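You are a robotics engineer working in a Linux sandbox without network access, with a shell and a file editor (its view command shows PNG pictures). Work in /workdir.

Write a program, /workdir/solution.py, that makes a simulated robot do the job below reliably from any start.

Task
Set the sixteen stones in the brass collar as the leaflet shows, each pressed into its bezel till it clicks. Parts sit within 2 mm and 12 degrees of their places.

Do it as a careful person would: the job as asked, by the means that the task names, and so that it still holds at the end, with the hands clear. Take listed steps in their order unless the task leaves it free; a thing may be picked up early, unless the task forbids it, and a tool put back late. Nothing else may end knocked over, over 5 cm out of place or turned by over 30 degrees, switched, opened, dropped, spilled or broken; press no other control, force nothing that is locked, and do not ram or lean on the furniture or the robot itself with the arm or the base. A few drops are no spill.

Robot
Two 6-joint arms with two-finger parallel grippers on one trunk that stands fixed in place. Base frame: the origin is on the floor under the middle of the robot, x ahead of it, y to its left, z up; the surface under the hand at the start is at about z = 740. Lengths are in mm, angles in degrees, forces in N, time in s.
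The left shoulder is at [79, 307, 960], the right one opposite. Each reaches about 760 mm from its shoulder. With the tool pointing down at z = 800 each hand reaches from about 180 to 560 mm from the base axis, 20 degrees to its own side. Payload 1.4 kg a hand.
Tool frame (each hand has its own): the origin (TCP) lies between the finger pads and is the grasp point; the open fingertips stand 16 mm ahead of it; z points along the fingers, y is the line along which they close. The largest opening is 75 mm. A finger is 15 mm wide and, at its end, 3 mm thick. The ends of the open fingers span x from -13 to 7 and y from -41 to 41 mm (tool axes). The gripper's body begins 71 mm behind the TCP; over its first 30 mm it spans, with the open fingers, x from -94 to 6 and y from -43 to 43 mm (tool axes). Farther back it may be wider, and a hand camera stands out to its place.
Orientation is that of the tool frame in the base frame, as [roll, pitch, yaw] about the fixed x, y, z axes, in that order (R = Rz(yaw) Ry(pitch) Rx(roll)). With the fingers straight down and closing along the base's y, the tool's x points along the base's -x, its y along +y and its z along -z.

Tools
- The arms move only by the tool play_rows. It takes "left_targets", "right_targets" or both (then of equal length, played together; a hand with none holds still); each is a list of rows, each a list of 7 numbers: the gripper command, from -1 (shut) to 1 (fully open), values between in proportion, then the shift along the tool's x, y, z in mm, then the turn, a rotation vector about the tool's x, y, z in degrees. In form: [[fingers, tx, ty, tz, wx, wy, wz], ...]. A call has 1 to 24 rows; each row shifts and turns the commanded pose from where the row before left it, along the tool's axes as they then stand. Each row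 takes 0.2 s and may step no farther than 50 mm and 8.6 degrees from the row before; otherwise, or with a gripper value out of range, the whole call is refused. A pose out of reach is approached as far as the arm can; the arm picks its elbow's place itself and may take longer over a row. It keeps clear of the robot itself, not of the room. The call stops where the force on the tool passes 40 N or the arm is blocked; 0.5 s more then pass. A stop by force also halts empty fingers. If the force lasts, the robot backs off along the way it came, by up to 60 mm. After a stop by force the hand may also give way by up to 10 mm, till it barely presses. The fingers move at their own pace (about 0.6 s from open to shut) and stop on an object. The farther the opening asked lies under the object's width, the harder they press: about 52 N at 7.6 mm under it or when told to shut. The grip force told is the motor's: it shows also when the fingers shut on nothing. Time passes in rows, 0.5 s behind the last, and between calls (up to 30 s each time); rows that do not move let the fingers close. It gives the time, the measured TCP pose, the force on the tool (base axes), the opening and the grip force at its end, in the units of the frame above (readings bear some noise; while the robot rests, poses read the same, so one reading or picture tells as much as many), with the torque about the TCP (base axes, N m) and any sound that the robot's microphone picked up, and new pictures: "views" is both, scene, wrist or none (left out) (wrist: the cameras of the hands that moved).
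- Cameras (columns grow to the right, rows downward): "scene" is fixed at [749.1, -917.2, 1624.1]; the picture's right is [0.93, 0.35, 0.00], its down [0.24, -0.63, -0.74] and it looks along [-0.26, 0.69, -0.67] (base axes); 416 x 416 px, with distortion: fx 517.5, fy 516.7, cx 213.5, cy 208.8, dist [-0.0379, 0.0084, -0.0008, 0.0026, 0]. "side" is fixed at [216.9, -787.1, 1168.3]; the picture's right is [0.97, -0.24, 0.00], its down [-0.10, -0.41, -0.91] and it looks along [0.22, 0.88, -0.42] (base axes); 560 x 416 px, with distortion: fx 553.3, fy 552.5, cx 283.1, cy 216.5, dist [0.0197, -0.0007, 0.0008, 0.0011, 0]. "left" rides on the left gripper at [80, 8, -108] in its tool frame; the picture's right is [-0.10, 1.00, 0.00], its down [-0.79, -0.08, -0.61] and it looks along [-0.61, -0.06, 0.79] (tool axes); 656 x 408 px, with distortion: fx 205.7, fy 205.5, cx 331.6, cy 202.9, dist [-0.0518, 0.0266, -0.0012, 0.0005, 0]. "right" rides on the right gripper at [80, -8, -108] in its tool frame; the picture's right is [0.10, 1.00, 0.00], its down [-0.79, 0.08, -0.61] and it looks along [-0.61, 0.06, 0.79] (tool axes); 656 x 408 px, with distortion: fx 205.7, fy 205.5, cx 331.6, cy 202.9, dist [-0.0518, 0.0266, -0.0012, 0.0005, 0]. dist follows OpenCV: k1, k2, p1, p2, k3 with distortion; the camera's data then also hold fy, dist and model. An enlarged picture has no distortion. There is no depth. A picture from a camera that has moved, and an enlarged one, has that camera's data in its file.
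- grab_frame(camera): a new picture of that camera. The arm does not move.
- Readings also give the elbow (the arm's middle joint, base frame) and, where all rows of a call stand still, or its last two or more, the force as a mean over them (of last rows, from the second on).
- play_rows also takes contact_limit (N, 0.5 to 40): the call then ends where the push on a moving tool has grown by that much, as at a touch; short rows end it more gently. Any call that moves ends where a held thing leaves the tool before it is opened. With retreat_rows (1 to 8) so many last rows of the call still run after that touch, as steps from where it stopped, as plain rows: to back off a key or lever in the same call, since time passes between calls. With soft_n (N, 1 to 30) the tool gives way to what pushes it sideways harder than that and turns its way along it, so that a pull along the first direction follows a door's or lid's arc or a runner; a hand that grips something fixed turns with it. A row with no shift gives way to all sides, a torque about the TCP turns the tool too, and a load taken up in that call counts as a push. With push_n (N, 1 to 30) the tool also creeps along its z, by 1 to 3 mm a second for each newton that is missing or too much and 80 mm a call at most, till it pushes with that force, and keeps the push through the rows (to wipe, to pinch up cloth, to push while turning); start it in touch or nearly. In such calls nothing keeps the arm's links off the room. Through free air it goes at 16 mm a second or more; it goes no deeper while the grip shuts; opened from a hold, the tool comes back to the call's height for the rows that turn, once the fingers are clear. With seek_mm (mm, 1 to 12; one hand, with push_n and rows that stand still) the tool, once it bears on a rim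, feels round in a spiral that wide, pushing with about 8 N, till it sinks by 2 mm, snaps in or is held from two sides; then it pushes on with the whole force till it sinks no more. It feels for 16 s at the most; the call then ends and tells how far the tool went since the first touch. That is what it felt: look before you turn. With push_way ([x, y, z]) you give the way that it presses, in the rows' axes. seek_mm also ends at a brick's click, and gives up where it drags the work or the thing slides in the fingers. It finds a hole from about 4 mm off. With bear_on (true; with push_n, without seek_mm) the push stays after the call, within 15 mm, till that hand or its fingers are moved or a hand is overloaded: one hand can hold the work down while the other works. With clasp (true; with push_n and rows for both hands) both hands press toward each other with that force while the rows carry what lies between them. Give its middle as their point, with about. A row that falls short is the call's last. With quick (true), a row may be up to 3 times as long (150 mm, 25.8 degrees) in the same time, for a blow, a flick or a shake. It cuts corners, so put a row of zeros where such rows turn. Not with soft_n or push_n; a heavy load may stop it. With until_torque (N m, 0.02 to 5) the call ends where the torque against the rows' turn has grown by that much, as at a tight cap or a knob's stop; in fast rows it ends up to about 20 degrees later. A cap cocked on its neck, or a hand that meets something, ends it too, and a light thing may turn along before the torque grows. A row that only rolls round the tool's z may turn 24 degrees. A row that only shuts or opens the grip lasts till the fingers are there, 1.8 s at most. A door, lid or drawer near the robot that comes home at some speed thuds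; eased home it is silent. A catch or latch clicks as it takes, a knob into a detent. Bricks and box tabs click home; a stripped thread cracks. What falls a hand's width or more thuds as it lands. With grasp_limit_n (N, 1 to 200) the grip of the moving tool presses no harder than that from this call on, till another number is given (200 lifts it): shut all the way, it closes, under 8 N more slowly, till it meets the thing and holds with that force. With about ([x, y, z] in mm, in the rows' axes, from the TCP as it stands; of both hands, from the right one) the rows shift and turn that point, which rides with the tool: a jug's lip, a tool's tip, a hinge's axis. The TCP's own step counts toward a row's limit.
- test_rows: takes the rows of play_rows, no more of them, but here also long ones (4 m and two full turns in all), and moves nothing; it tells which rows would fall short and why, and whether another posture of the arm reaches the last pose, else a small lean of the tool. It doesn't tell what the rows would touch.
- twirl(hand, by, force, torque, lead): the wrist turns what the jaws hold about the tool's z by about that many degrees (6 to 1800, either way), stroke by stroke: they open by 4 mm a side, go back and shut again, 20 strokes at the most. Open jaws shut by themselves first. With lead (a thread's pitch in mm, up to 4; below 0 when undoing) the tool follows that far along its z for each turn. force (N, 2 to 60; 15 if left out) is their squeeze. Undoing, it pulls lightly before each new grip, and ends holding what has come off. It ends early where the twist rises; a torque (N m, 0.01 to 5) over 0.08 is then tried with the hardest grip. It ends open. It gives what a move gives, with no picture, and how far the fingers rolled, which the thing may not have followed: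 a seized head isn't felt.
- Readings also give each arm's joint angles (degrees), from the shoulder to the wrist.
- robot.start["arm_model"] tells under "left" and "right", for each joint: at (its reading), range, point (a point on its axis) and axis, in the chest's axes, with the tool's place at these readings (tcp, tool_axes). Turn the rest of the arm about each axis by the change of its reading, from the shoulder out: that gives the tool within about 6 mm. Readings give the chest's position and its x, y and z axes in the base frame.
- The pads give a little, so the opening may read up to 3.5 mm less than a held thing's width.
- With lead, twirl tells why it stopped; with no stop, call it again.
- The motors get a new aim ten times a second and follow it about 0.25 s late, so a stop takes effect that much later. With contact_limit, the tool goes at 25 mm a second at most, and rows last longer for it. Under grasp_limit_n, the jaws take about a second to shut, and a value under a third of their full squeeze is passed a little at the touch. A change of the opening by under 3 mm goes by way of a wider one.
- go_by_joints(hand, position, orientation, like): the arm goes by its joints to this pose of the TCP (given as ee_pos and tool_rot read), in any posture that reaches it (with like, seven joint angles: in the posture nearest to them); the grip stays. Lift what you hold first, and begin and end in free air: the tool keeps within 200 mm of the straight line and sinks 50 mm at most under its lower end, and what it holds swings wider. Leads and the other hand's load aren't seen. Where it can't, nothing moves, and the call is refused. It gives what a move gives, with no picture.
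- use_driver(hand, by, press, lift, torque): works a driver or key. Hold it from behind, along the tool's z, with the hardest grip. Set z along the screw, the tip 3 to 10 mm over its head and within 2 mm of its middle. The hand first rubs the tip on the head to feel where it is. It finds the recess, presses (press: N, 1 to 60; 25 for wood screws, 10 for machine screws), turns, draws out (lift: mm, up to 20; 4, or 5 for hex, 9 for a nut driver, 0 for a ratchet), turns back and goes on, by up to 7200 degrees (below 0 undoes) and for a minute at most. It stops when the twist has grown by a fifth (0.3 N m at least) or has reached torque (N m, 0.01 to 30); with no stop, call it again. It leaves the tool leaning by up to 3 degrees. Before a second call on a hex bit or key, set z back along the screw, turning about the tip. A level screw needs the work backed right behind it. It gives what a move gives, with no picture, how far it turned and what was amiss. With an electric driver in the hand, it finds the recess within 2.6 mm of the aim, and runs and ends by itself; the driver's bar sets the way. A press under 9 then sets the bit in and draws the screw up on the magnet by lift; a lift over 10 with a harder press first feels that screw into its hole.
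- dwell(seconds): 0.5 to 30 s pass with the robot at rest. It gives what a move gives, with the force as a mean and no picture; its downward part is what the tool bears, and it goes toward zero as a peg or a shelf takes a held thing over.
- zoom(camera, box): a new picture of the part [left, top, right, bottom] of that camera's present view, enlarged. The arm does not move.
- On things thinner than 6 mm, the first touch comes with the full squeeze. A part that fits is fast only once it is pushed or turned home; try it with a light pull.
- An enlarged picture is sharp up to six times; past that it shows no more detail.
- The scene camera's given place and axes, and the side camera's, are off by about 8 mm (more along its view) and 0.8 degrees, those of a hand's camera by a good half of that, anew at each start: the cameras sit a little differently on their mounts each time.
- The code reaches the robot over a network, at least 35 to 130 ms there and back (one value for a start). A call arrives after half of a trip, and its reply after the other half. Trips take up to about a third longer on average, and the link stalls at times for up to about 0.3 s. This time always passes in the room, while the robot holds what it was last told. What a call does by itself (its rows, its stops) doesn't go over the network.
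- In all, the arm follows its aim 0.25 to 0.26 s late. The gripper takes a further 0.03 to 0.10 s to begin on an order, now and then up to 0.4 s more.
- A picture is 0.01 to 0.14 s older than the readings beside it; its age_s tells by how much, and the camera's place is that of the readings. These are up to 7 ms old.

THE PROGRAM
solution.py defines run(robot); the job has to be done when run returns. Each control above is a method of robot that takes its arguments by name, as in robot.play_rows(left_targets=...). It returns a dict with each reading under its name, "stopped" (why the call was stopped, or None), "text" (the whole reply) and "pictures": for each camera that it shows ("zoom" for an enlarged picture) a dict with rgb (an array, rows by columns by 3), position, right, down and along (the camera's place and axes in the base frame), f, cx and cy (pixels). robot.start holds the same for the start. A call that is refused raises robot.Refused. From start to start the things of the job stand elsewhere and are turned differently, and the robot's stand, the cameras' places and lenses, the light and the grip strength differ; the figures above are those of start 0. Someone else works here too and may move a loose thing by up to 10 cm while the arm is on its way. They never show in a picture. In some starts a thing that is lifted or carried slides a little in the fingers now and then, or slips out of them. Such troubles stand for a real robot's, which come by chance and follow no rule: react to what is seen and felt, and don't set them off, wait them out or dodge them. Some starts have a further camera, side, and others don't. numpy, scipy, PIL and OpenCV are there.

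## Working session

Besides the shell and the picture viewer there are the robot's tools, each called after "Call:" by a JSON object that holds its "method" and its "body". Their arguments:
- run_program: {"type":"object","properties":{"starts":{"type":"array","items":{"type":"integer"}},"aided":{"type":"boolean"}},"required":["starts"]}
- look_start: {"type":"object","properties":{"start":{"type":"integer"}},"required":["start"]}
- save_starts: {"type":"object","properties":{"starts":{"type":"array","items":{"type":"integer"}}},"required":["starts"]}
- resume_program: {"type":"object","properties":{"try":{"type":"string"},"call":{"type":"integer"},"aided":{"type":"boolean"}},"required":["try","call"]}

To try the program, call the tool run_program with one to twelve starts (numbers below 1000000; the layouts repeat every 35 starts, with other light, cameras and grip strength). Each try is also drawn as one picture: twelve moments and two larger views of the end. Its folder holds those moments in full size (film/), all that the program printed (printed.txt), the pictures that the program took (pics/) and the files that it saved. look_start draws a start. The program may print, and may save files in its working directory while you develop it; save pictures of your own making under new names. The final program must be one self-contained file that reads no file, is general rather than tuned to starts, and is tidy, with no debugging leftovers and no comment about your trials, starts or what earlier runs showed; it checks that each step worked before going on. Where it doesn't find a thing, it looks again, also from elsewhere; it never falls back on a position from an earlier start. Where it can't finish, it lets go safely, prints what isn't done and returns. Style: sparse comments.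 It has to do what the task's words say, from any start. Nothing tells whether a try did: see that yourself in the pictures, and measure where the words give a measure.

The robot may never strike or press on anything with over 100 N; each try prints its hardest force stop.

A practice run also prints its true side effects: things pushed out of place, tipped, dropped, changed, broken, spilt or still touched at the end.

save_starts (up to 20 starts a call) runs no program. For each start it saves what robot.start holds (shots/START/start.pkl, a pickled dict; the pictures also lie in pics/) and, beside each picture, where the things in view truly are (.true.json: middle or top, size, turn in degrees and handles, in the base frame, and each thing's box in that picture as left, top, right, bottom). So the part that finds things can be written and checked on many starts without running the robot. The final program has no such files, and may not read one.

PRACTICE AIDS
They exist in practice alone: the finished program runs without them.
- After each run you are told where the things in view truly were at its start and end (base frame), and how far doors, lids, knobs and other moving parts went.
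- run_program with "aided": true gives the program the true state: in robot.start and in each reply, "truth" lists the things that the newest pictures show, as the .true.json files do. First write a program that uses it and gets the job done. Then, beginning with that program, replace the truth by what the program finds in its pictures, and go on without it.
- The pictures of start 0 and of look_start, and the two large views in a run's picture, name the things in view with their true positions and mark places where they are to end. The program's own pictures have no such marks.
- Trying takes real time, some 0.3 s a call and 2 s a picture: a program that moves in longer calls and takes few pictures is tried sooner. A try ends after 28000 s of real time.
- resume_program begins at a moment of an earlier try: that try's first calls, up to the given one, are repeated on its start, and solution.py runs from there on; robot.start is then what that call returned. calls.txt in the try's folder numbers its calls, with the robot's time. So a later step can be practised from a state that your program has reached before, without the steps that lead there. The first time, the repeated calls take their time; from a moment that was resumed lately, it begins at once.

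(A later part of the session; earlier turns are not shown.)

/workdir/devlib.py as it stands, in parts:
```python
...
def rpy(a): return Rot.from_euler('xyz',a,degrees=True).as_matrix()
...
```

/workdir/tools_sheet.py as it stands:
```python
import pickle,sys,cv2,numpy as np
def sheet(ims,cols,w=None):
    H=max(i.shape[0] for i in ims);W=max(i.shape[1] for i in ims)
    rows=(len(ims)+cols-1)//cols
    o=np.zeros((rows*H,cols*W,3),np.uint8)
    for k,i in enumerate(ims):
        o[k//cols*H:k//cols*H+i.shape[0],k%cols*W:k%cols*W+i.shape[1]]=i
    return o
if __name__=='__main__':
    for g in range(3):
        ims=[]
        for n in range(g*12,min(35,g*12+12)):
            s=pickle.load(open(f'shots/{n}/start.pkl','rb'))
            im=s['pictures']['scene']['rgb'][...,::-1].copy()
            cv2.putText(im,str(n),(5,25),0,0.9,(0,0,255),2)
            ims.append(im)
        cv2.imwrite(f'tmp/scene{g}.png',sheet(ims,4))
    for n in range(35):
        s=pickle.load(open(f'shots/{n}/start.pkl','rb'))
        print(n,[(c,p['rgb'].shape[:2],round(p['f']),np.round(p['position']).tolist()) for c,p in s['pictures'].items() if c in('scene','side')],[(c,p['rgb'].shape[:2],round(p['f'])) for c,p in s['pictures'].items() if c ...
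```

```bash
cd /workdir && cat tmp/colfit.py tmp/stfit.py tmp/matfit.py tmp/kin2.py
```

```text
import sys; sys.path.insert(0,'/workdir')
from devlib import *
from scipy.optimize import least_squares
N=48
ANG=np.arange(N)*2*np.pi/N; DIRS=np.c_[np.cos(ANG),np.sin(ANG)]
def outline(shape,off,P):
    if shape=='small': return DIRS*(7.5+off)
    if shape=='large': return DIRS*(10+off)
    if shape=='oval':
        a=np.array([11,7.]);p=DIRS*a*a;return p/np.linalg.norm(DIRS*a,axis=1)[:,None]+DIRS*off
    if shape=='square':
        r=P['sr'];return np.sign(np.round(DIRS+1e-6*DIRS[:,::-1]*[-1,1],9))*(7.5-r)+DIRS*(r+off)
    if shape=='drop':
        a=np.array([-4,0])+DIRS*9.5;b=np.array([13.5-P['tr']+P['tl'],0])+DIRS*P['tr']
        return np.where(((a-b)*DIRS).sum(1)[:,None]>0,a,b)+DIRS*off
def bezels(P):
    B=[('drop',[-P['rt'],0]),('large',[-P['r1'],0])]
    for sg in(1,-1):
        for r,a,sh in((P['r1'],P['a1'],['small','square','small']),(P['r2'],P['a2'],['oval','large','oval','small'])):
            for k,s in enumerate(sh):
                t=np.radians(a*(k+1));B.append((s,[-r*np.cos(t),sg*r*np.sin(t)]))
    return B
def parts(P):
    out=[]
    for s,c in bezels(P):
        out.append(np.vstack([np.c_[outline(s,o,P)+c,np.full(N,z)] for o,z in((P['fo'],P['f0']),(P['fo2'],P['f1']),(P['wo'],P['wh']))]))
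    return out
def links(P):
    out=[]
    def strip(a,b,w):
        a,b=np.array(a),np.array(b);d=(b-a)/np.linalg.norm(b-a);n=np.array([-d[1],d[0]])*w/2
        return np.array([[*p,z] for p in(a+n,b+n,b-n,a-n) for z in(0,1.2)])
    pol=lambda r,a:[-r*np.cos(np.radians(a)),r*np.sin(np.radians(a))]
    for r,m in((P['r1'],78),(P['r2'],72)):
        for a in range(-m,m,6): out.append(strip(pol(r,a),pol(r,a+6),6.4))
    for a in range(-78,79,26): out.append(strip(pol(60,a),pol(78,a),4.4))
    for a in(-72,-54,0,54,72): out.append(strip(pol(78,a),pol(112,a),4.4))
    t=np.linspace(0,2*np.pi,60);out.append(np.array([[62*np.cos(a),62*np.sin(a),z] for a in t for z in(0,4)]))
    return out
def proj(c,pose,X):
    R,t=pose;Y=X@R.T+t;return Y[:,:2]/Y[:,2:]*c['f']+[c['cx'],c['cy']]
def chroma(rgb):
    f=cv2.GaussianBlur(rgb.astype(np.float32),(0,0),0.8);return (f[...,0]-f[...,2])/(f[...,0]+f[...,2]+30)
def edges(c,pose,P,reach):
    H,W=c['rgb'].shape[:2];lab=np.zeros((H,W),np.uint8);PT=parts(P);hs=[]
    for X in PT+links(P):
        uv=proj(c,pose,X).astype(np.float32);h=cv2.convexHull(uv,returnPoints=False)[:,0];hs.append((uv,h))
        cv2.fillConvexPoly(lab,np.round(uv[h]*8).astype(np.int32),1,shift=3)
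    I=[];U=[];Nn=[]
    for k,(uv,h) in enumerate(hs[:len(PT)]):
        p=uv[h];t=np.roll(p,-1,0)-np.roll(p,1,0);n=np.c_[t[:,1],-t[:,0]];n/=np.linalg.norm(n,axis=1)[:,None]
        I.append(h+k*3*N);U.append(p);Nn.append(n)
    I,U,Nn=map(np.concatenate,(I,U,Nn))
    s=np.arange(-reach,reach+.01,.5);Q=(U[:,None]+Nn[:,None]*s[None,:,None]).astype(np.float32)
    m=(Q.min((1,2))>1)&(Q[...,0].max(1)<W-2)&(Q[...,1].max(1)<H-2)
    L=cv2.remap(lab,Q[...,0],Q[...,1],cv2.INTER_NEAREST);m&=L[:,s>1.5].max(1)==0
    V=cv2.remap(chroma(c['rgb']),Q[...,0],Q[...,1],cv2.INTER_LINEAR);G=V[:,:-2]-V[:,2:]
    k=np.clip(G.argmax(1),1,G.shape[1]-2);r=np.arange(len(k));a,b,d=G[r,k-1],G[r,k],G[r,k+1]
    off=s[k+1]+np.clip(.25*(a-d)/np.minimum(a-2*b+d,-1e-6),-.5,.5);m&=b>(.03)
    return I[m],(U+Nn*off[:,None])[m],Nn[m]
def moved(pose,x,c0):
    R,t=pose;D=Rot.from_rotvec(x[:3]/100).as_matrix();return D@R,D@(t-c0)+c0+x[3:6]
def fit(c,pose,P,reaches=(20,20,12,12,8,5,3,3)):
    X=np.vstack(parts(P))
    for reach in reaches:
        I,U,Nn=edges(c,pose,P,reach);c0=(X[I]@pose[0].T+pose[1]).mean(0)
        f=lambda x:np.r_[((proj(c,moved(pose,x,c0),X[I])-U)*Nn).sum(1),x*.3]
        r=least_squares(f,np.zeros(6),loss='cauchy',f_scale=reach/6);pose=moved(pose,r.x,c0)
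    return pose,len(I),np.median(abs(r.fun))
def believed(c,x,y,yaw):
    C=np.array([c['right'],c['down'],c['along']]);C=Rot.from_matrix(C).as_matrix();return C@rv([0,0,yaw]),C@(np.array([x,y,752])-c['position'])
def coarse(c,pose,P,pad=90):
    H,W=c['rgb'].shape[:2];lab=np.zeros((H,W),np.float32)
    for X in parts(P)+links(P):
        uv=proj(c,pose,X).astype(np.float32);cv2.fillConvexPoly(lab,np.round(cv2.convexHull(uv)).astype(np.int32),1)
    k=cv2.GaussianBlur(lab,(0,0),2)-cv2.GaussianBlur(lab,(0,0),10)
    v=np.clip(chroma(c['rgb']),0,.25);v=cv2.copyMakeBorder(v-cv2.GaussianBlur(v,(0,0),10),pad,pad,pad,pad,cv2.BORDER_CONSTANT,value=0)
    _,_,_,(u,w)=cv2.minMaxLoc(cv2.matchTemplate(v,k,cv2.TM_CCORR))
    D=Rot.from_rotvec([-(w-pad)/c['f'],(u-pad)/c['f'],0]).as_matrix();return D@pose[0],D@pose[1]
P0=dict(r1=78,r2=112,a1=26,a2=18,rt=116,fo=3,f0=.3,fo2=2.6,f1=1.2,wo=1.4,wh=5,sr=2,tr=1.2,tl=0)
def draw(c,pose,P,s=1):
    im=cv2.resize(c['rgb'][...,::-1],None,fx=s,fy=s)
    for X in parts(P):
        uv=(proj(c,pose,X).astype(np.float32)+.5)*s-.5;cv2.polylines(im,[np.round(cv2.convexHull(uv)*8).astype(np.int32)],True,(255,0,255),1,cv2.LINE_AA,3)
    return im
if __name__=='__main__':
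    from tools_sheet import sheet
    V=[]
    for c in pickle.load(open('data/top8.pkl','rb')):
        pose=believed(c,586.4,100.7,0)
        if len(edges(c,pose,P0,5)[0])>120: V.append([c,fit(c,pose,P0,(8,5,3,3))[0]])
    L=pickle.load(open('data/look24.pkl','rb'));ims=[]
    for i in (9,10,11,12,13,14,15,17,18,20,21,23,35,37,36,39,40):
        c=L[i]['pic'];pose=coarse(c,believed(c,float(sys.argv[1]),float(sys.argv[2]),float(sys.argv[3])),P0,int(c['f']*.12))
        try: pose,n,e=fit(c,pose,P0)
        except Exception as x: print(i,x);continue
        C=np.array([c['right'],c['down'],c['along']])
        print(i,n,round(e,2),np.round(c['position']+C.T@pose[1],1),np.round(torv(C.T@pose[0]),1))
        ims.append(cv2.resize(draw(c,pose,P0),None,fx=.5,fy=.5,interpolation=cv2.INTER_AREA))
        if e<.5 and n>60: V.append([c,pose])
    cv2.imwrite('tmp/a.png',sheet(ims,5));pickle.dump(V,open('data/colviews.pkl','wb'))
import sys; sys.path.insert(0,'/workdir/tmp')
from colfit import *
from tools_sheet import sheet
L=pickle.load(open('data/look24.pkl','rb'))
SH={'small':'small','large':'large','oval':'oval','square':'square','teardrop':'drop'}
def model(sh,S):
    o=outline(sh,0,S);rings=[np.c_[outline(sh,-S['ci'],S),np.zeros(N)],np.c_[o,np.full(N,S['h1'])],np.c_[o,np.full(N,S['h2'])]]
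    for s,z in((S['s3'],S['h3']),(S['s4'],S['h4']),(S['s5'],12)): rings.append(np.c_[o*s,np.full(N,z)])
    return np.vstack(rings)-[0,0,6]
S=dict(ci=1,h1=1,h2=8.3,s3=.85,h3=10.2,s4=.58,h4=11.3,s5=.25,sr=2,tr=1.2,tl=0)
A2=np.arange(72)*2*np.pi/72;D2=np.c_[np.cos(A2),np.sin(A2)]
def sedges(c,pose,X,reach):
    uv=proj(c,pose,X).astype(np.float32);h=uv[cv2.convexHull(uv,returnPoints=False)[:,0]];h=np.vstack([h,h[:1]])
    d=np.r_[0,np.cumsum(np.linalg.norm(np.diff(h,axis=0),axis=1))];t=np.linspace(0,d[-1],100,endpoint=False)
    p=np.c_[np.interp(t,d,h[:,0]),np.interp(t,d,h[:,1])];k=np.searchsorted(d,t,'right')-1;e=h[k+1]-h[k];n=np.c_[e[:,1],-e[:,0]];n/=np.linalg.norm(n,axis=1)[:,None]
    s=np.arange(-reach,reach+.01,.5);Q=(p[:,None]+n[:,None]*s[None,:,None]).astype(np.float32)
    V=cv2.remap(np.log(cv2.GaussianBlur(c['rgb'].astype(np.float32),(0,0),.7)+25),Q[...,0],Q[...,1],cv2.INTER_LINEAR);G=np.linalg.norm(V[:,:-2]-V[:,2:],axis=2)
    k=np.clip(G.argmax(1),1,G.shape[1]-2);r=np.arange(len(k));a,b,d=G[r,k-1],G[r,k],G[r,k+1]
    off=s[k+1]+np.clip(.25*(a-d)/np.minimum(a-2*b+d,-1e-6),-.5,.5)
    return p+n*off[:,None],n
def res(c,pose,X,U,n): return (proj(c,pose,X)@n.T).max(0)-(U*n).sum(1)
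V=[]
for i,(u,v) in {0:(280,275),1:(241,234),2:(310,255),3:(250,253),5:(220,245),6:(255,240),7:(265,196),8:(295,250),24:(333,192),25:(331,190),27:(343,173),28:(340,195)}.items():
    c=L[i]['pic'];t=L[i]['tag'];sh=SH[t['name'].split()[0]];X=model(sh,S)
    C=Rot.from_matrix(np.array([c['right'],c['down'],c['along']])).as_matrix();best=None
    im=c['rgb'].astype(np.float32);ch=im/(im.sum(2,keepdims=True)+20)
    ray=np.array([(u-c['cx'])/c['f'],(v-c['cy'])/c['f'],1]);w=C.T@ray;z=(t['centre'][2]+(6 if i<20 else -10)-c['position'][2])/w[2]
    for az in (range(0,360,30) if t['tilt'] or sh in('drop','square') else [0]):
        pose=(C@rv([0,0,az])@rv([t['tilt'],0,0]),ray*z);p0=pose
        for reach in(12,8,5,3,3):
            U,n=sedges(c,pose,X,reach);c0=pose[1]
            r=least_squares(lambda x:np.r_[res(c,moved(pose,x,c0),X,U,n),x[:3]*.15],np.zeros(6),loss='cauchy',f_scale=reach/4,max_nfev=8);pose=moved(pose,r.x,c0)
        if best is None or r.cost<best[0]: best=(r.cost,pose)
    pose=best[1];print(i,t['name'],round(best[0],1),'tilt',np.round(np.degrees(np.arccos((C.T@pose[0])[2,2]))),t['tilt'],np.round(c['position']+C.T@pose[1]-t['centre'],1));V.append([c,pose,sh])
keys=list(S)
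for it in range(3):
    E=[sedges(c,p,model(sh,S),3) for c,p,sh in V]
    def f(x):
        Q=dict(zip(keys,x));return np.concatenate([np.r_[res(c,moved(p,x[len(keys)+6*k:],p[1]),model(sh,Q),*E[k]),x[len(keys)+6*k:][:3]*.1] for k,(c,p,sh) in enumerate(V)])
    r=least_squares(f,np.r_[[S[k] for k in keys],np.zeros(6*len(V))],loss='cauchy',f_scale=.6,max_nfev=15,x_scale='jac')
    S.update(zip(keys,r.x));print({k:round(float(v),2) for k,v in S.items()},np.median(abs(r.fun)))
    V=[[c,moved(p,r.x[len(keys)+6*k:],p[1]),sh] for k,(c,p,sh) in enumerate(V)]
ims=[]
for c,p,sh in V:
    uv=proj(c,p,model(sh,S));m=np.round(uv.mean(0)).astype(int)-90;im=cv2.resize(c['rgb'][m[1]:m[1]+180,m[0]:m[0]+180,::-1],None,fx=2,fy=2,interpolation=cv2.INTER_CUBIC)
    cv2.polylines(im,[np.round(cv2.convexHull(((uv-m+.5)*2-.5).astype(np.float32))*8).astype(np.int32)],True,(255,0,255),1,cv2.LINE_AA,3);ims.append(im)
cv2.imwrite('tmp/b.png',sheet(ims,4))
import sys; sys.path.insert(0,'/workdir/tmp')
from colfit import *
import json,glob
from tools_sheet import sheet
def ortho(c,x0,y0,nx,ny,s,z=752,yaw=0):
    X,Y=np.meshgrid((np.arange(nx)-nx/2)*s,(np.arange(ny)-ny/2)*s,indexing='ij')
    P=np.c_[X.ravel(),Y.ravel(),np.zeros(X.size)]@rv([0,0,yaw]).T+[x0,y0,z]
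    uv=project(c,P).astype(np.float32).reshape(X.shape+(2,))
    return cv2.remap(c['rgb'],uv[...,0],uv[...,1],cv2.INTER_LINEAR)
def templ(yaw,s=2,n=150):
    m=np.zeros((n,n),np.float32)
    for X in parts(P0)+links(P0):
        q=(X@rv([0,0,yaw]).T)[:,[1,0]]/s+n/2;cv2.fillConvexPoly(m,np.round(cv2.convexHull(q.astype(np.float32))*8).astype(np.int32),1,shift=3)
    return cv2.GaussianBlur(m,(0,0),1)
TT={y:templ(y) for y in np.arange(-24,24.1,1.5)}
out={};ims=[];S=[]
for n in range(35):
    s=pickle.load(open(f'shots/{n}/start.pkl','rb'));th={}
    for f in glob.glob(f'shots/{n}/pics/*.true.json'):
        for t in json.load(open(f))['things']: th[(t['name'],tuple(t['centre']))]=t
    rs=[]
    for cam in('scene','side'):
        c=dict(s['pictures'][cam]);T=[t for t in json.load(open(f'shots/{n}/pics/000_{cam}.true.json'))['things'] if 'stone' in t['name'] and 'box' in t]
        d=np.median([np.reshape(t['box'],(2,2)).mean(0)-project(c,t['centre'])[0] for t in T],0)-.5;c['cx']+=d[0];c['cy']+=d[1]
        o=np.clip(chroma(ortho(c,590,30,300,350,2)),0,.25)
        b=max((cv2.minMaxLoc(cv2.matchTemplate(o,t,cv2.TM_CCOEFF_NORMED))[1::2],y) for y,t in TT.items())
        rs.append((round(b[0][0],2),590+(b[0][1][1]+75-150)*2,30+(b[0][1][0]+75-175)*2,float(b[1]),cam,c))
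    b=max(rs,key=lambda r:r[0]);out[n]=b[1:4];print(n,b[:4],min(r[0] for r in rs),end=' | ' if n%3<2 else '\n')
    S+=[(rv([0,0,-b[3]])@(np.array(t['centre'])-[b[1],b[2],0])) for t in th.values() if 'stone' in t['name']]
    if n in(8,14): ims.append(ortho(b[5],b[1],b[2],700,900,1,yaw=b[3])[...,::-1].copy())
pickle.dump(out,open('data/collars.pkl','wb'))
for p in S: cv2.circle(ims[0],(int(p[1]+450),int(p[0]+350)),2,(0,0,255) if p[2]>755 else (255,0,0),-1)
cv2.imwrite('tmp/a.png',sheet(ims,2));print(np.min(S,0),np.max(S,0))
import sys; sys.path.insert(0,'/workdir/tmp')
from colfit import *
np.set_printoptions(suppress=True,linewidth=200)
col=pickle.load(open('data/collars.pkl','rb'))
def camR(c): return Rot.from_matrix(np.array([c['right'],c['down'],c['along']]).T).as_matrix()
for n in (0,5,24):
    L=pickle.load(open(f'data/kin{n}.pkl','rb'));st=pickle.load(open(f'shots/{n}/start.pkl','rb'));cx,cy,_=col[n]
    for s in('left','right'):
        m=st['arm_model'][s];R0=Rot.from_matrix(np.array(m['tool_axes']).T).as_matrix();c=st['pictures'][s]
        R0=rpy(st[s+'_tool_rot'])
        MR=R0.T@camR(c);Mt=R0.T@(c['position']-st[s+'_ee_pos'])
        D=[]
        for l in L:
            if l['side']!=s or 'fit' not in l: continue
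            c=l['pic'];R=camR(c)@MR.T;p=c['position']-R@Mt;q=ik(s,p,R)[1];qc=ik(s,*l['cmd'])[1]
            if n==0 and s=='left' : print(l['tag'],np.round(qc,1),np.round(q-qc,2),l['fit'][1],round(l['fit'][2],2))
            if l['fit'][1]>120 and l['fit'][2]<.55 and (l['tag']=='pose' or not any(d[2]=='fine' for d in D)): D.append((q,l['fit'][0],l['tag']))
        def model(x,q,kind):
            dq=x[:6].copy()
            if kind>1:
                sh=np.sin(np.radians(q[1]));el=np.sin(np.radians(q[1]+q[2]-13.75));wr=np.sin(np.radians(q[1]+q[2]+q[3]))
                dq[1]+=x[12]*sh;dq[2]+=x[13]*el;dq[3]+=x[14]*wr
            p,R=fk(s,q+dq);return p+R@(Mt+x[6:9])-np.array([cx,cy,752])-np.r_[x[9:11],0],R@MR@rv(x[15:18])
        for kind in(1,2):
            def f(x,pr=1):
                o=[]
                for q,(R,t),_ in D:
                    C,Q=model(x,q,kind);tip=MR.T@([7,0,16]-Mt)
                    o+=[rv([0,0,-x[11]])@(C+Q@tip)-R.T@(tip-t),2*torv(rv([0,0,-x[11]])@Q@R)]
                return np.concatenate(o+[x*pr/np.array([3]*6+[4]*3+[3,3,.3,1,1,1,.4,.4,.4])])
            r=least_squares(f,np.zeros(18),loss='soft_l1');e=r.fun[:-18].reshape(-1,6)/[1,1,1,2,2,2]
            print(n,s,len(D),kind,np.round(r.x,1),'rms',np.round(np.sqrt((e**2).mean(0)),2))
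```

View /workdir/start0/pics/000_scene.png

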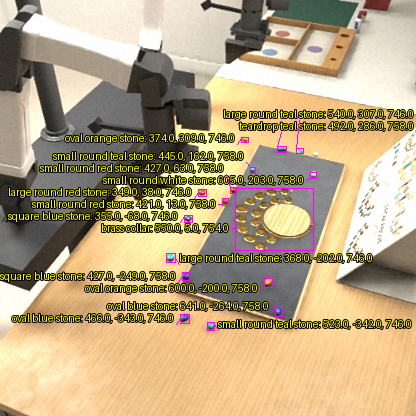

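```bash
cd /workdir && cat tools_sheet.py && python3 -c "
import pickle,cv2,numpy as np
from tools_sheet import sheet
L=pickle.load(open('data/look24.pkl','rb'))
print(len(L),L[0].keys())
for i,l in enumerate(L): print(i,str(l['tag'])[:100],l['pic']['rgb'].shape,round(l['pic']['f']))
ims=[l['pic']['rgb'][...,::-1] for l in [L[i] for i in (0,3,9,14,24,27,28,35,39)]]
cv2.imwrite('tmp/a.png',sheet(ims,3))
"; cat shots/0/pics/000_scene.true.json | head -c 1500; ls runs/004_start17/pics | head -30
```

```text
import pickle,sys,cv2,numpy as np
def sheet(ims,cols,w=None):
    H=max(i.shape[0] for i in ims);W=max(i.shape[1] for i in ims)
    rows=(len(ims)+cols-1)//cols
    o=np.zeros((rows*H,cols*W,3),np.uint8)
    for k,i in enumerate(ims):
        o[k//cols*H:k//cols*H+i.shape[0],k%cols*W:k%cols*W+i.shape[1]]=i
    return o
if __name__=='__main__':
    for g in range(3):
        ims=[]
        for n in range(g*12,min(35,g*12+12)):
            s=pickle.load(open(f'shots/{n}/start.pkl','rb'))
            im=s['pictures']['scene']['rgb'][...,::-1].copy()
            cv2.putText(im,str(n),(5,25),0,0.9,(0,0,255),2)
            ims.append(im)
        cv2.imwrite(f'tmp/scene{g}.png',sheet(ims,4))
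    for n in range(35):
        s=pickle.load(open(f'shots/{n}/start.pkl','rb'))
        print(n,[(c,p['rgb'].shape[:2],round(p['f']),np.round(p['position']).tolist()) for c,p in s['pictures'].items() if c in('scene','side')],[(c,p['rgb'].shape[:2],round(p['f'])) for c,p in s['pictures'].items() if c in('left','right')])
50 dict_keys(['tag', 'side', 'pic', 'read', 'truth', 'cmd'])
0 {'name': 'small round white stone', 'centre': [689.0, 93.0, 758.0], 'size': [15.0, 15.0, 12.0], 'yaw (412, 656, 3) 1017
1 {'name': 'small round white stone', 'centre': [361.0, 93.0, 746.0], 'size': [15.0, 15.0, 12.0], 'yaw (412, 656, 3) 1019
2 {'name': 'small round teal stone', 'centre': [652.0, 300.0, 746.0], 'size': [15.0, 15.0, 12.0], 'yaw (412, 656, 3) 1018
3 {'name': 'oval orange stone', 'centre': [457.0, 3.0, 747.0], 'size': [14.0, 22.0, 12.0], 'yaw': 128. (412, 656, 3) 1020
4 {'name': 'oval orange stone', 'centre': [457.0, 3.0, 747.0], 'size': [14.0, 22.0, 12.0], 'yaw': 128. (412, 656, 3) 1020
5 {'name': 'teardrop teal stone', 'centre': [299.0, 4.0, 746.0], 'size': [19.0, 27.0, 12.0], 'yaw': -7 (412, 656, 3) 1019
6 {'name': 'oval blue stone', 'centre': [442.0, 62.0, 747.0], 'size': [14.0, 22.0, 12.0], 'yaw': -12.0 (412, 656, 3) 1020
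7 {'name': 'oval blue stone', 'centre': [442.0, 62.0, 747.0], 'size': [14.0, 22.0, 12.0], 'yaw': -12.0 (412, 656, 3) 1019
8 {'name': 'large round teal stone', 'centre': [637.0, 182.0, 758.0], 'size': [20.0, 20.0, 12.0], 'yaw (412, 656, 3) 1018
9 collar (412, 656, 3) 401
10 collar (412, 656, 3) 811
11 collar (412, 656, 3) 810
12 collar (412, 656, 3) 401
13 collar (412, 656, 3) 811
14 collar (412, 656, 3) 808
15 collar (412, 656, 3) 402
16 collar (412, 656, 3) 811
17 collar (412, 656, 3) 805
18 collar (412, 656, 3) 402
19 collar (412, 656, 3) 811
20 collar (412, 656, 3) 803
21 collar (412, 656, 3) 402
22 collar (412, 656, 3) 810
23 collar (412, 656, 3) 804
24 {'name': 'small round red stone', 'centre': [368.0, -87.0, 746.0], 'size': [15.0, 15.0, 12.0], 'yaw' (412, 656, 3) 1022
25 {'name': 'square blue stone', 'centre': [381.0, -129.0, 746.0], 'size': [15.0, 15.0, 12.0], 'yaw': 5 (412, 656, 3) 1021
26 {'name': 'large round red stone', 'centre': [422.0, -368.0, 746.0], 'size': [20.0, 20.0, 12.0], 'yaw (412, 656, 3) 1015
27 {'name': 'square blue stone', 'centre': [631.0, -318.0, 758.0], 'size': [15.0, 15.0, 12.0], 'yaw': - (412, 656, 3) 1009
28 {'name': 'small round red stone', 'centre': [451.0, -72.0, 746.0], 'size': [15.0, 15.0, 12.0], 'yaw' (412, 656, 3) 1011
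29 {'name': 'small round red stone', 'centre': [451.0, -72.0, 746.0], 'size': [15.0, 15.0, 12.0], 'yaw' (412, 656, 3) 1010
30 {'name': 'large round teal stone', 'centre': [554.0, -354.0, 746.0], 'size': [20.0, 20.0, 12.0], 'ya (412, 656, 3) 996
31 {'name': 'large round teal stone', 'centre': [554.0, -354.0, 746.0], 'size': [20.0, 20.0, 12.0], 'ya (412, 656, 3) 996
32 {'name': 'oval blue stone', 'centre': [313.0, -245.0, 746.0], 'size': [14.0, 22.0, 12.0], 'yaw': 177 (412, 656, 3) 998
33 {'name': 'oval orange stone', 'centre': [665.0, -202.0, 758.0], 'size': [14.0, 22.0, 12.0], 'yaw': 2 (412, 656, 3) 1021
34 {'name': 'small round teal stone', 'centre': [670.0, -250.0, 758.0], 'size': [15.0, 15.0, 12.0], 'ya (412, 656, 3) 1020
35 collar (412, 656, 3) 405
36 collar (412, 656, 3) 781
37 collar (412, 656, 3) 800
38 collar (412, 656, 3) 405
39 collar (412, 656, 3) 781
40 collar (412, 656, 3) 800
41 collar (412, 656, 3) 405
42 collar (412, 656, 3) 783
43 collar (412, 656, 3) 800
44 collar (412, 656, 3) 405
45 collar (412, 656, 3) 783
46 collar (412, 656, 3) 800
47 collar (412, 656, 3) 405
48 collar (412, 656, 3) 783
49 collar (412, 656, 3) 800
{"time_s": 0.0, "things": [{"name": "small round red stone", "centre": [421.0, 13.0, 758.0], "size": [15.0, 15.0, 12.0], "yaw": 63.0, "tilt": 0, "foot_top_z": [752.0, 764.0], "box": [222, 198, 228, 205]}, {"name": "square blue stone", "centre": [355.0, -68.0, 746.0], "size": [15.0, 15.0, 12.0], "yaw": 75.0, "tilt": 0, "foot_top_z": [740.0, 752.0], "box": [184, 215, 192, 222]}, {"name": "small round white stone", "centre": [605.0, 203.0, 758.0], "size": [15.0, 15.0, 12.0], "yaw": -115.0, "tilt": 0, "foot_top_z": [752.0, 764.0], "box": [310, 172, 316, 178]}, {"name": "large round red stone", "centre": [349.0, 38.0, 746.0], "size": [20.0, 20.0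, 12.0], "yaw": -17.0, "tilt": 0, "foot_top_z": [740.0, 752.0], "box": [198, 189, 206, 196]}, {"name": "square blue stone", "centre": [427.0, -249.0, 758.0], "size": [15.0, 15.0, 12.0], "yaw": -64.0, "tilt": 0, "foot_top_z": [752.0, 764.0], "box": [182, 272, 189, 280]}, {"name": "small round red stone", "centre": [427.0, 63.0, 758.0], "size": [15.0, 15.0, 12.0], "yaw": 106.0, "tilt": 0, "foot_top_z": [752.0, 764.0], "box": [230, 187, 236, 193]}, {"name": "small round teal stone", "centre": [445.0, 162.0, 758.0], "size": [15.0, 15.0, 12.0], "yaw": -143.0, "tilt": 0, "foot_top_z": [752.0, 764.0], "box": [250, 167, 255, 173]}, {"name": "oval orange stone", "centre": [374.0, 309.0, 746.0], "size": [14.0, 22.0, 12.0], "yaw": -115.0, "tilt": 0, "foot_top_z": [740.0, 752.0], "box": [241, 137, 248, 142]}, {"name": "large round teal stone", "centre"000_left.json
000_left.png
000_right.json
000_right.png
000_scene.json
000_scene.png
000_side.json
000_side.png
001_zoom.json
001_zoom.png
002_zoom.json
002_zoom.png
003_zoom.json
003_zoom.png
004_zoom.json
004_zoom.png
005_zoom.json
005_zoom.png
006_zoom.json
006_zoom.png
007_zoom.json
007_zoom.png
008_left.json
008_left.png
```

View /workdir/tmp/a.png

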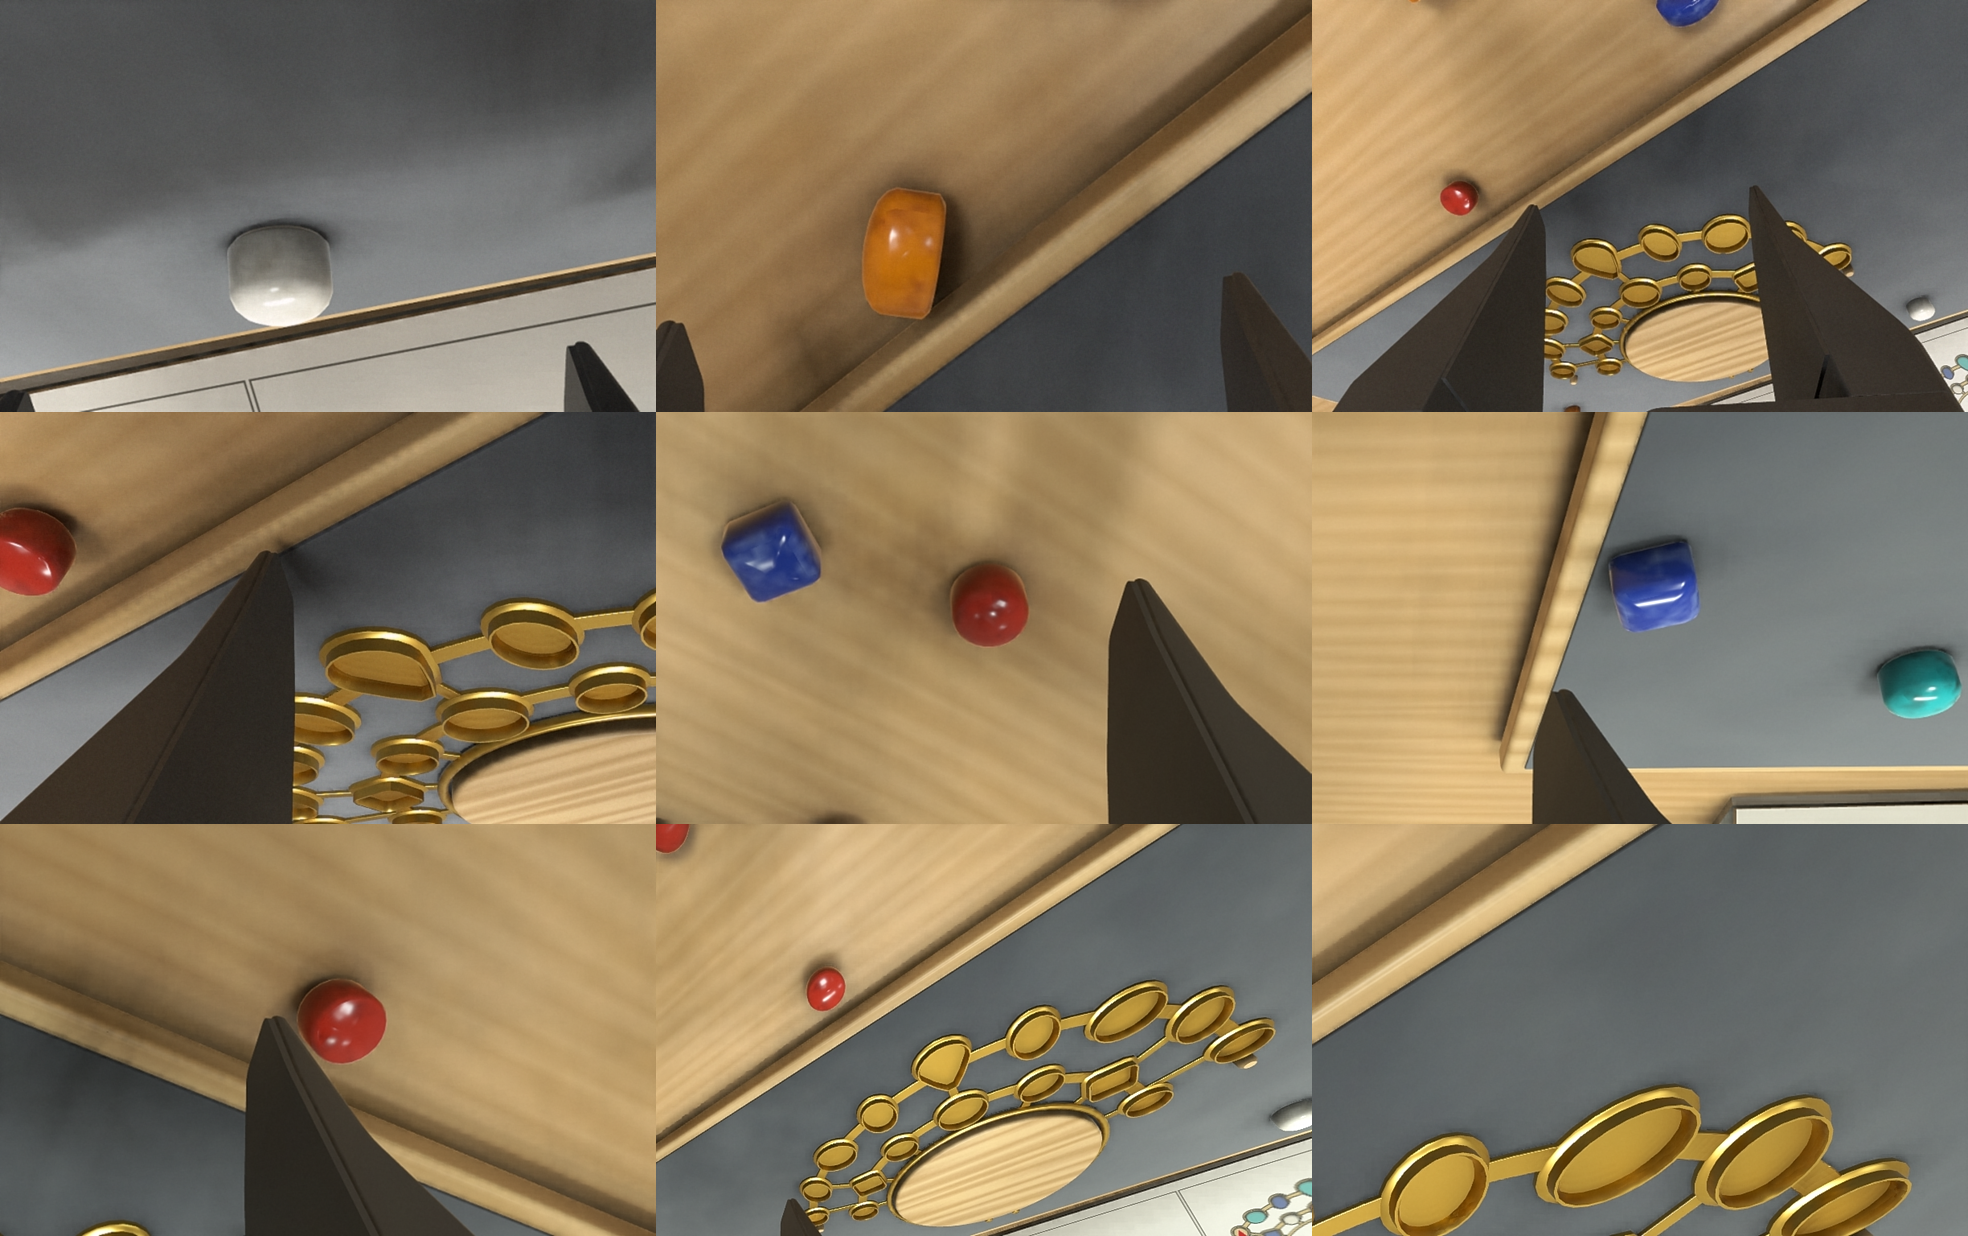

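```bash
cd /workdir && python3 -c "
import pickle,cv2,numpy as np
from tools_sheet import sheet
ims=[]
for n in (0,5):
  L=pickle.load(open(f'data/kin{n}.pkl','rb'))
  for l in L:
    if l['tag'] not in('pose','fine') and l['side']=='left':
        c=l['pic'];print(n,l['tag'],l['side'],l['read']['left_finger_gap'] if 'read' in l else '',c['f'],c['cx'],c['cy'],c['position'],c['right'],c.keys());ims.append(c['rgb'][...,::-1])
cv2.imwrite('tmp/a.png',sheet(ims[:6],3))
s=pickle.load(open('shots/3/start.pkl','rb'));print({k:v for k,v in s['pictures']['left'].items() if k!='rgb'});print(s.keys())
import glob
for n in range(0,35,2):
    s=pickle.load(open(f'shots/{n}/start.pkl','rb'));print(n,[(np.round(p['position']).tolist(),round(p['f']),p['rgb'].shape[:2]) for c,p in s['pictures'].items() if c in('scene','side')],s['pictures']['left']['rgb'].shape[:2],round(s['pictures']['left']['f']))
"
```

```text
0 finger left 75.0 1021.6 333.6 272.8 [211.3 338.6 993.9] [ 0.0949  0.9951 -0.0281] dict_keys(['position', 'right', 'down', 'along', 'f', 'cx', 'cy', 'age_s', 'rgb'])
0 finger left 30.2 1021.6 333.6 272.8 [211.2 338.1 993.8] [ 0.0926  0.9954 -0.0267] dict_keys(['position', 'right', 'down', 'along', 'f', 'cx', 'cy', 'age_s', 'rgb'])
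0 finger left 0.0 1021.6 333.6 272.8 [211.  338.4 993.9] [ 0.0914  0.9954 -0.0274] dict_keys(['position', 'right', 'down', 'along', 'f', 'cx', 'cy', 'age_s', 'rgb'])
5 finger left 75.0 1021.6 333.6 272.8 [210.1 338.8 994.4] [ 0.0969  0.9948 -0.0286] dict_keys(['position', 'right', 'down', 'along', 'f', 'cx', 'cy', 'age_s', 'rgb'])
5 finger left 30.3 1021.6 333.6 272.8 [210.1 337.8 994.2] [ 0.094   0.9952 -0.0266] dict_keys(['position', 'right', 'down', 'along', 'f', 'cx', 'cy', 'age_s', 'rgb'])
5 finger left 0.0 1021.6 333.6 272.8 [209.9 338.1 994.1] [ 0.0924  0.9953 -0.0276] dict_keys(['position', 'right', 'down', 'along', 'f', 'cx', 'cy', 'age_s', 'rgb'])
{'position': array([ 264.4,  199.9, 1071.9]), 'right': array([0.0984, 0.9951, 0.0044]), 'down': array([ 0.7884, -0.0807,  0.6098]), 'along': array([ 0.6072, -0.0566, -0.7925]), 'f': 205.7, 'cx': 331.6, 'cy': 202.9, 'fy': 205.5, 'dist': array([-0.0518,  0.0266, -0.0012,  0.0005,  0.    ]), 'model': 'radial', 'age_s': 0.022}
dict_keys(['stopped', 'text', 'time', 'left_ee_pos', 'left_tool_rot', 'left_contact_force', 'left_moment', 'left_finger_gap', 'left_gripper_force', 'left_joint angles', 'left_elbow', 'right_ee_pos', 'right_tool_rot', 'right_contact_force', 'right_moment', 'right_finger_gap', 'right_gripper_force', 'right_joint angles', 'right_elbow', 'chest position', 'chest axes', 'pictures', 'arm_model'])
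0 [([749.0, -917.0, 1624.0], 518, (416, 416)), ([217.0, -787.0, 1168.0], 553, (416, 560))] (408, 656) 206
2 [([36.0, -576.0, 1343.0], 541, (416, 416)), ([202.0, 51.0, 1746.0], 482, (416, 560))] (408, 656) 206
4 [([311.0, 918.0, 1078.0], 384, (416, 416)), ([351.0, 115.0, 1807.0], 477, (416, 560))] (408, 656) 206
6 [([120.0, -735.0, 1138.0], 495, (416, 416)), ([272.0, 324.0, 1727.0], 467, (416, 560))] (408, 656) 206
8 [([9.0, 731.0, 1336.0], 463, (416, 416)), ([738.0, 9.0, 1732.0], 494, (416, 560))] (408, 656) 206
10 [([59.0, 980.0, 1564.0], 522, (416, 416)), ([612.0, -168.0, 1697.0], 447, (416, 560))] (408, 656) 206
12 [([430.0, 679.0, 1557.0], 431, (416, 416)), ([339.0, -620.0, 1442.0], 479, (416, 560))] (408, 656) 206
14 [([732.0, 84.0, 1756.0], 468, (416, 416)), ([186.0, 517.0, 1618.0], 506, (416, 560))] (408, 656) 206
16 [([296.0, 244.0, 1792.0], 450, (416, 416)), ([735.0, -483.0, 1627.0], 512, (416, 560))] (408, 656) 206
18 [([636.0, -848.0, 1716.0], 526, (416, 416)), ([160.0, -741.0, 1147.0], 555, (416, 560))] (408, 656) 206
20 [([344.0, -800.0, 1203.0], 439, (416, 416)), ([586.0, 261.0, 1703.0], 503, (416, 560))] (408, 656) 206
22 [([773.0, 1115.0, 1668.0], 541, (416, 416)), ([178.0, 282.0, 1792.0], 500, (416, 560))] (408, 656) 206
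24 [([46.0, -1128.0, 1318.0], 541, (416, 416)), ([300.0, 107.0, 1824.0], 550, (416, 560))] (408, 656) 206
26 [([449.0, -552.0, 1536.0], 488, (416, 416)), ([316.0, 120.0, 1768.0], 530, (416, 560))] (408, 656) 206
28 [([737.0, -365.0, 1548.0], 495, (416, 416)), ([-6.0, 869.0, 1103.0], 556, (416, 560))] (408, 656) 206
30 [([507.0, -706.0, 1524.0], 541, (416, 416)), ([432.0, 778.0, 1501.0], 493, (416, 560))] (408, 656) 206
32 [([-16.0, 760.0, 1057.0], 490, (416, 416)), ([751.0, 527.0, 1583.0], 471, (416, 560))] (408, 656) 206
34 [([260.0, 867.0, 1395.0], 424, (416, 416)), ([273.0, 250.0, 1778.0], 481, (416, 560))] (408, 656) 206
```

View /workdir/tmp/a.png

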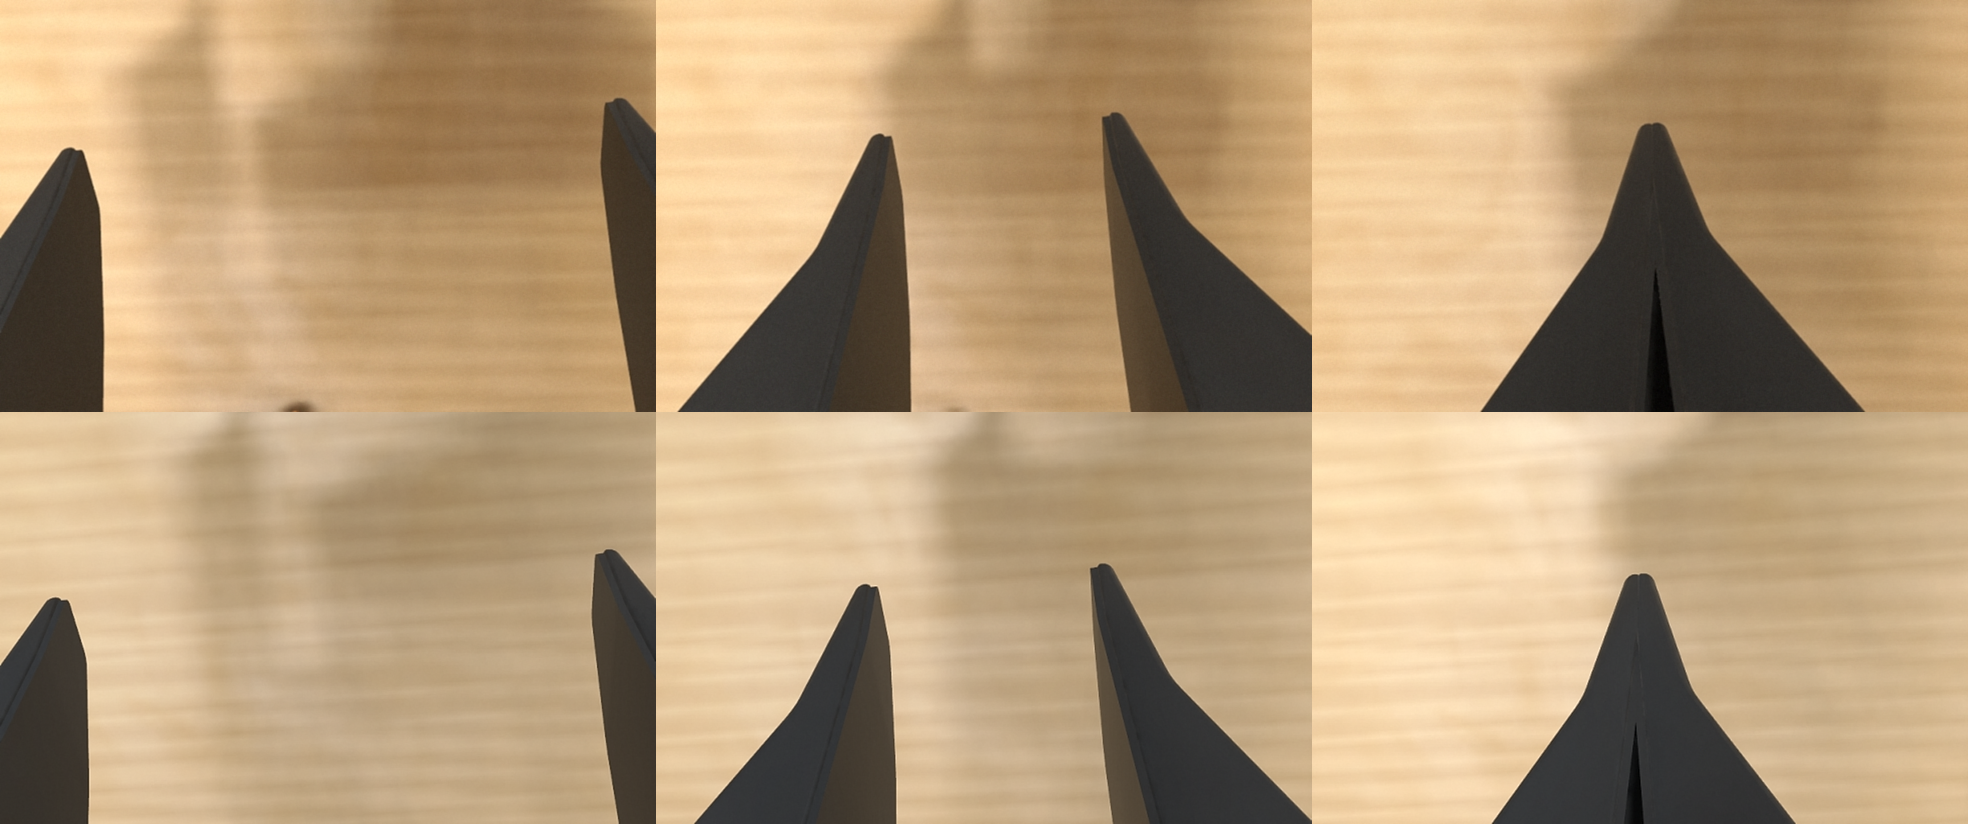

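```bash
cd /workdir && cat > tmp/tips.py <<'EOF'
import sys; sys.path.insert(0,'/workdir')
from devlib import *
import json,glob
np.set_printoptions(suppress=True,precision=2,linewidth=200)
Z=set();C=[]
for n in range(35):
    s=pickle.load(open(f'shots/{n}/start.pkl','rb'));C.append(np.r_[s['chest position'],np.ravel(s['chest axes']),s['arm_model']['left']['joints'][0]['point'] if 'joints' in s['arm_model']['left'] else 0])
    for t in json.load(open(f'shots/{n}/pics/000_scene.true.json'))['things']: Z.add(t['foot_top_z'][0])
print(np.ptp(C,axis=0),sorted(Z))
def camR(c): return Rot.from_matrix(np.array([c['right'],c['down'],c['along']]).T).as_matrix()
for n in (0,5,24):
    L=pickle.load(open(f'data/kin{n}.pkl','rb'));st=pickle.load(open(f'shots/{n}/start.pkl','rb'))
    for s in('left','right'):
        c=st['pictures'][s];R0=rpy(st[s+'_tool_rot']);MR=R0.T@camR(c);Mt=R0.T@(c['position']-st[s+'_ee_pos']);o=[]
        for l in L:
            if l['tag']=='finger' and l['side']==s and l['read'][s+'_finger_gap']>10:
                c=l['pic'];g=cv2.GaussianBlur(c['rgb'][...,0].astype(np.float32),(0,0),.7)
                m=g<.5*(np.median(g[:150])+np.percentile(g,3));k,lab,stt,_=cv2.connectedComponentsWithStats(m.astype(np.uint8));A=[]
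                for i in np.argsort(-stt[1:,4])[:2]+1:
                    v,u=np.nonzero(lab==i);d=np.c_[(u-c['cx'])/c['f'],(v-c['cy'])/c['f'],np.ones(len(u))]@MR.T
                    P=Mt+d*((7-Mt[0])/d[:,:1]);A.append(P[np.argsort(-P[:,2])[:100]].mean(0))
                A=np.array(sorted(A,key=lambda p:p[1]));o.append((l['read'][s+'_finger_gap'],A[1,1]-A[0,1],A.mean(0),A[1,2]-A[0,2]))
        k=(o[0][0]-o[1][0])/(o[0][1]-o[1][1]);print(n,s,Mt,'k',round(k,4),'extra',round(o[0][1]*k-o[0][0],2),o[0][2],o[1][2],'dz',round(o[0][3],2),'cam',np.array([7,0,15])-(o[0][2]-Mt)*k-Mt)
EOF
python3 tmp/tips.py; python3 tmp/kin2.py | grep ' 1 \[' | tail -6
```

```text
[0.4 0.4 0.5 0.  0.  0.  0.  0.  0.  0.  0.  0.  0. ] [736.0, 737.0, 738.0, 739.0, 740.0, 751.0, 752.0]
0 left [  79.76    8.54 -107.31] k 0.9958 extra 3.15 [ 7.    2.31 20.8 ] [ 7.    2.29 20.83] dz 0.91 cam [-0.31 -2.34 -5.26]
0 right [  79.3    -8.32 -108.23] k 1.0878 extra 2.99 [7.   0.13 5.44] [7.   0.24 5.43] dz -1.26 cam [ 6.35 -0.87 -0.42]
5 left [  80.76    8.06 -107.34] k 1.0267 extra 2.96 [ 7.    0.06 12.21] [ 7.   -0.05 12.14] dz 0.44 cam [ 1.97  0.15 -0.4 ]
5 right [  79.43   -7.39 -108.28] k 0.9402 extra 2.86 [ 7.   -3.38 26.65] [ 7.   -2.95 16.39] dz -21.33 cam [-4.33  3.62 -3.58]
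24 left [  78.56    7.76 -107.15] k 1.031 extra 3.79 [ 7.   -5.96 10.91] [ 7.   -6.25 11.02] dz 0.59 cam [2.22 6.39 0.43]
24 right [  80.51   -8.49 -108.71] k 1.0455 extra 3.2 [ 7.    2.16 10.9 ] [ 7.    2.1  10.85] dz 0.46 cam [ 3.34 -2.65 -1.34]
0 left 13 1 [  0.1  -0.1   0.8   2.9   1.4  -3.6  -0.4  -2.7  -7.  -14.8  -1.2   0.4   0.    0.   -0.   -0.1   0.3   0.2] rms [0.67 0.65 0.51 0.14 0.17 0.18]
0 right 14 1 [ 0.9 -0.1  0.6 -1.3 -1.9 -0.5  5.3 -0.6 -3.5 -0.4 -3.6  0.2 -0.  -0.   0.  -0.  -0.2 -0.2] rms [0.79 0.76 0.48 0.18 0.14 0.19]
5 left 15 1 [ 0.4  0.   0.8 -0.1 -1.   1.3  0.5  0.6 -4.9 -3.5  0.7  0.1  0.   0.   0.   0.5 -0.1 -0.1] rms [0.53 0.73 0.77 0.13 0.19 0.14]
5 right 14 1 [-1.   0.4  0.5  1.4  1.2 -0.1 -4.5  3.4  0.3 -6.1  0.4 -0.2  0.   0.  -0.   0.1  0.1  0. ] rms [0.56 0.92 0.8  0.21 0.26 0.17]
24 left 15 1 [-0.2 -0.4  0.7  1.8  2.3 -0.9  0.4  5.6  2.2 -5.9  0.6  0.1  0.   0.  -0.  -0.3  0.3  0.1] rms [0.47 0.76 0.8  0.12 0.13 0.13]
24 right 13 1 [ 0.2 -0.3  0.4 -2.2 -0.5  2.1  4.3 -3.5 -3.8  8.2 -0.3  0.2  0.   0.   0.  -0.1 -0.   0.1] rms [0.5  0.63 0.7  0.11 0.13 0.16]
```

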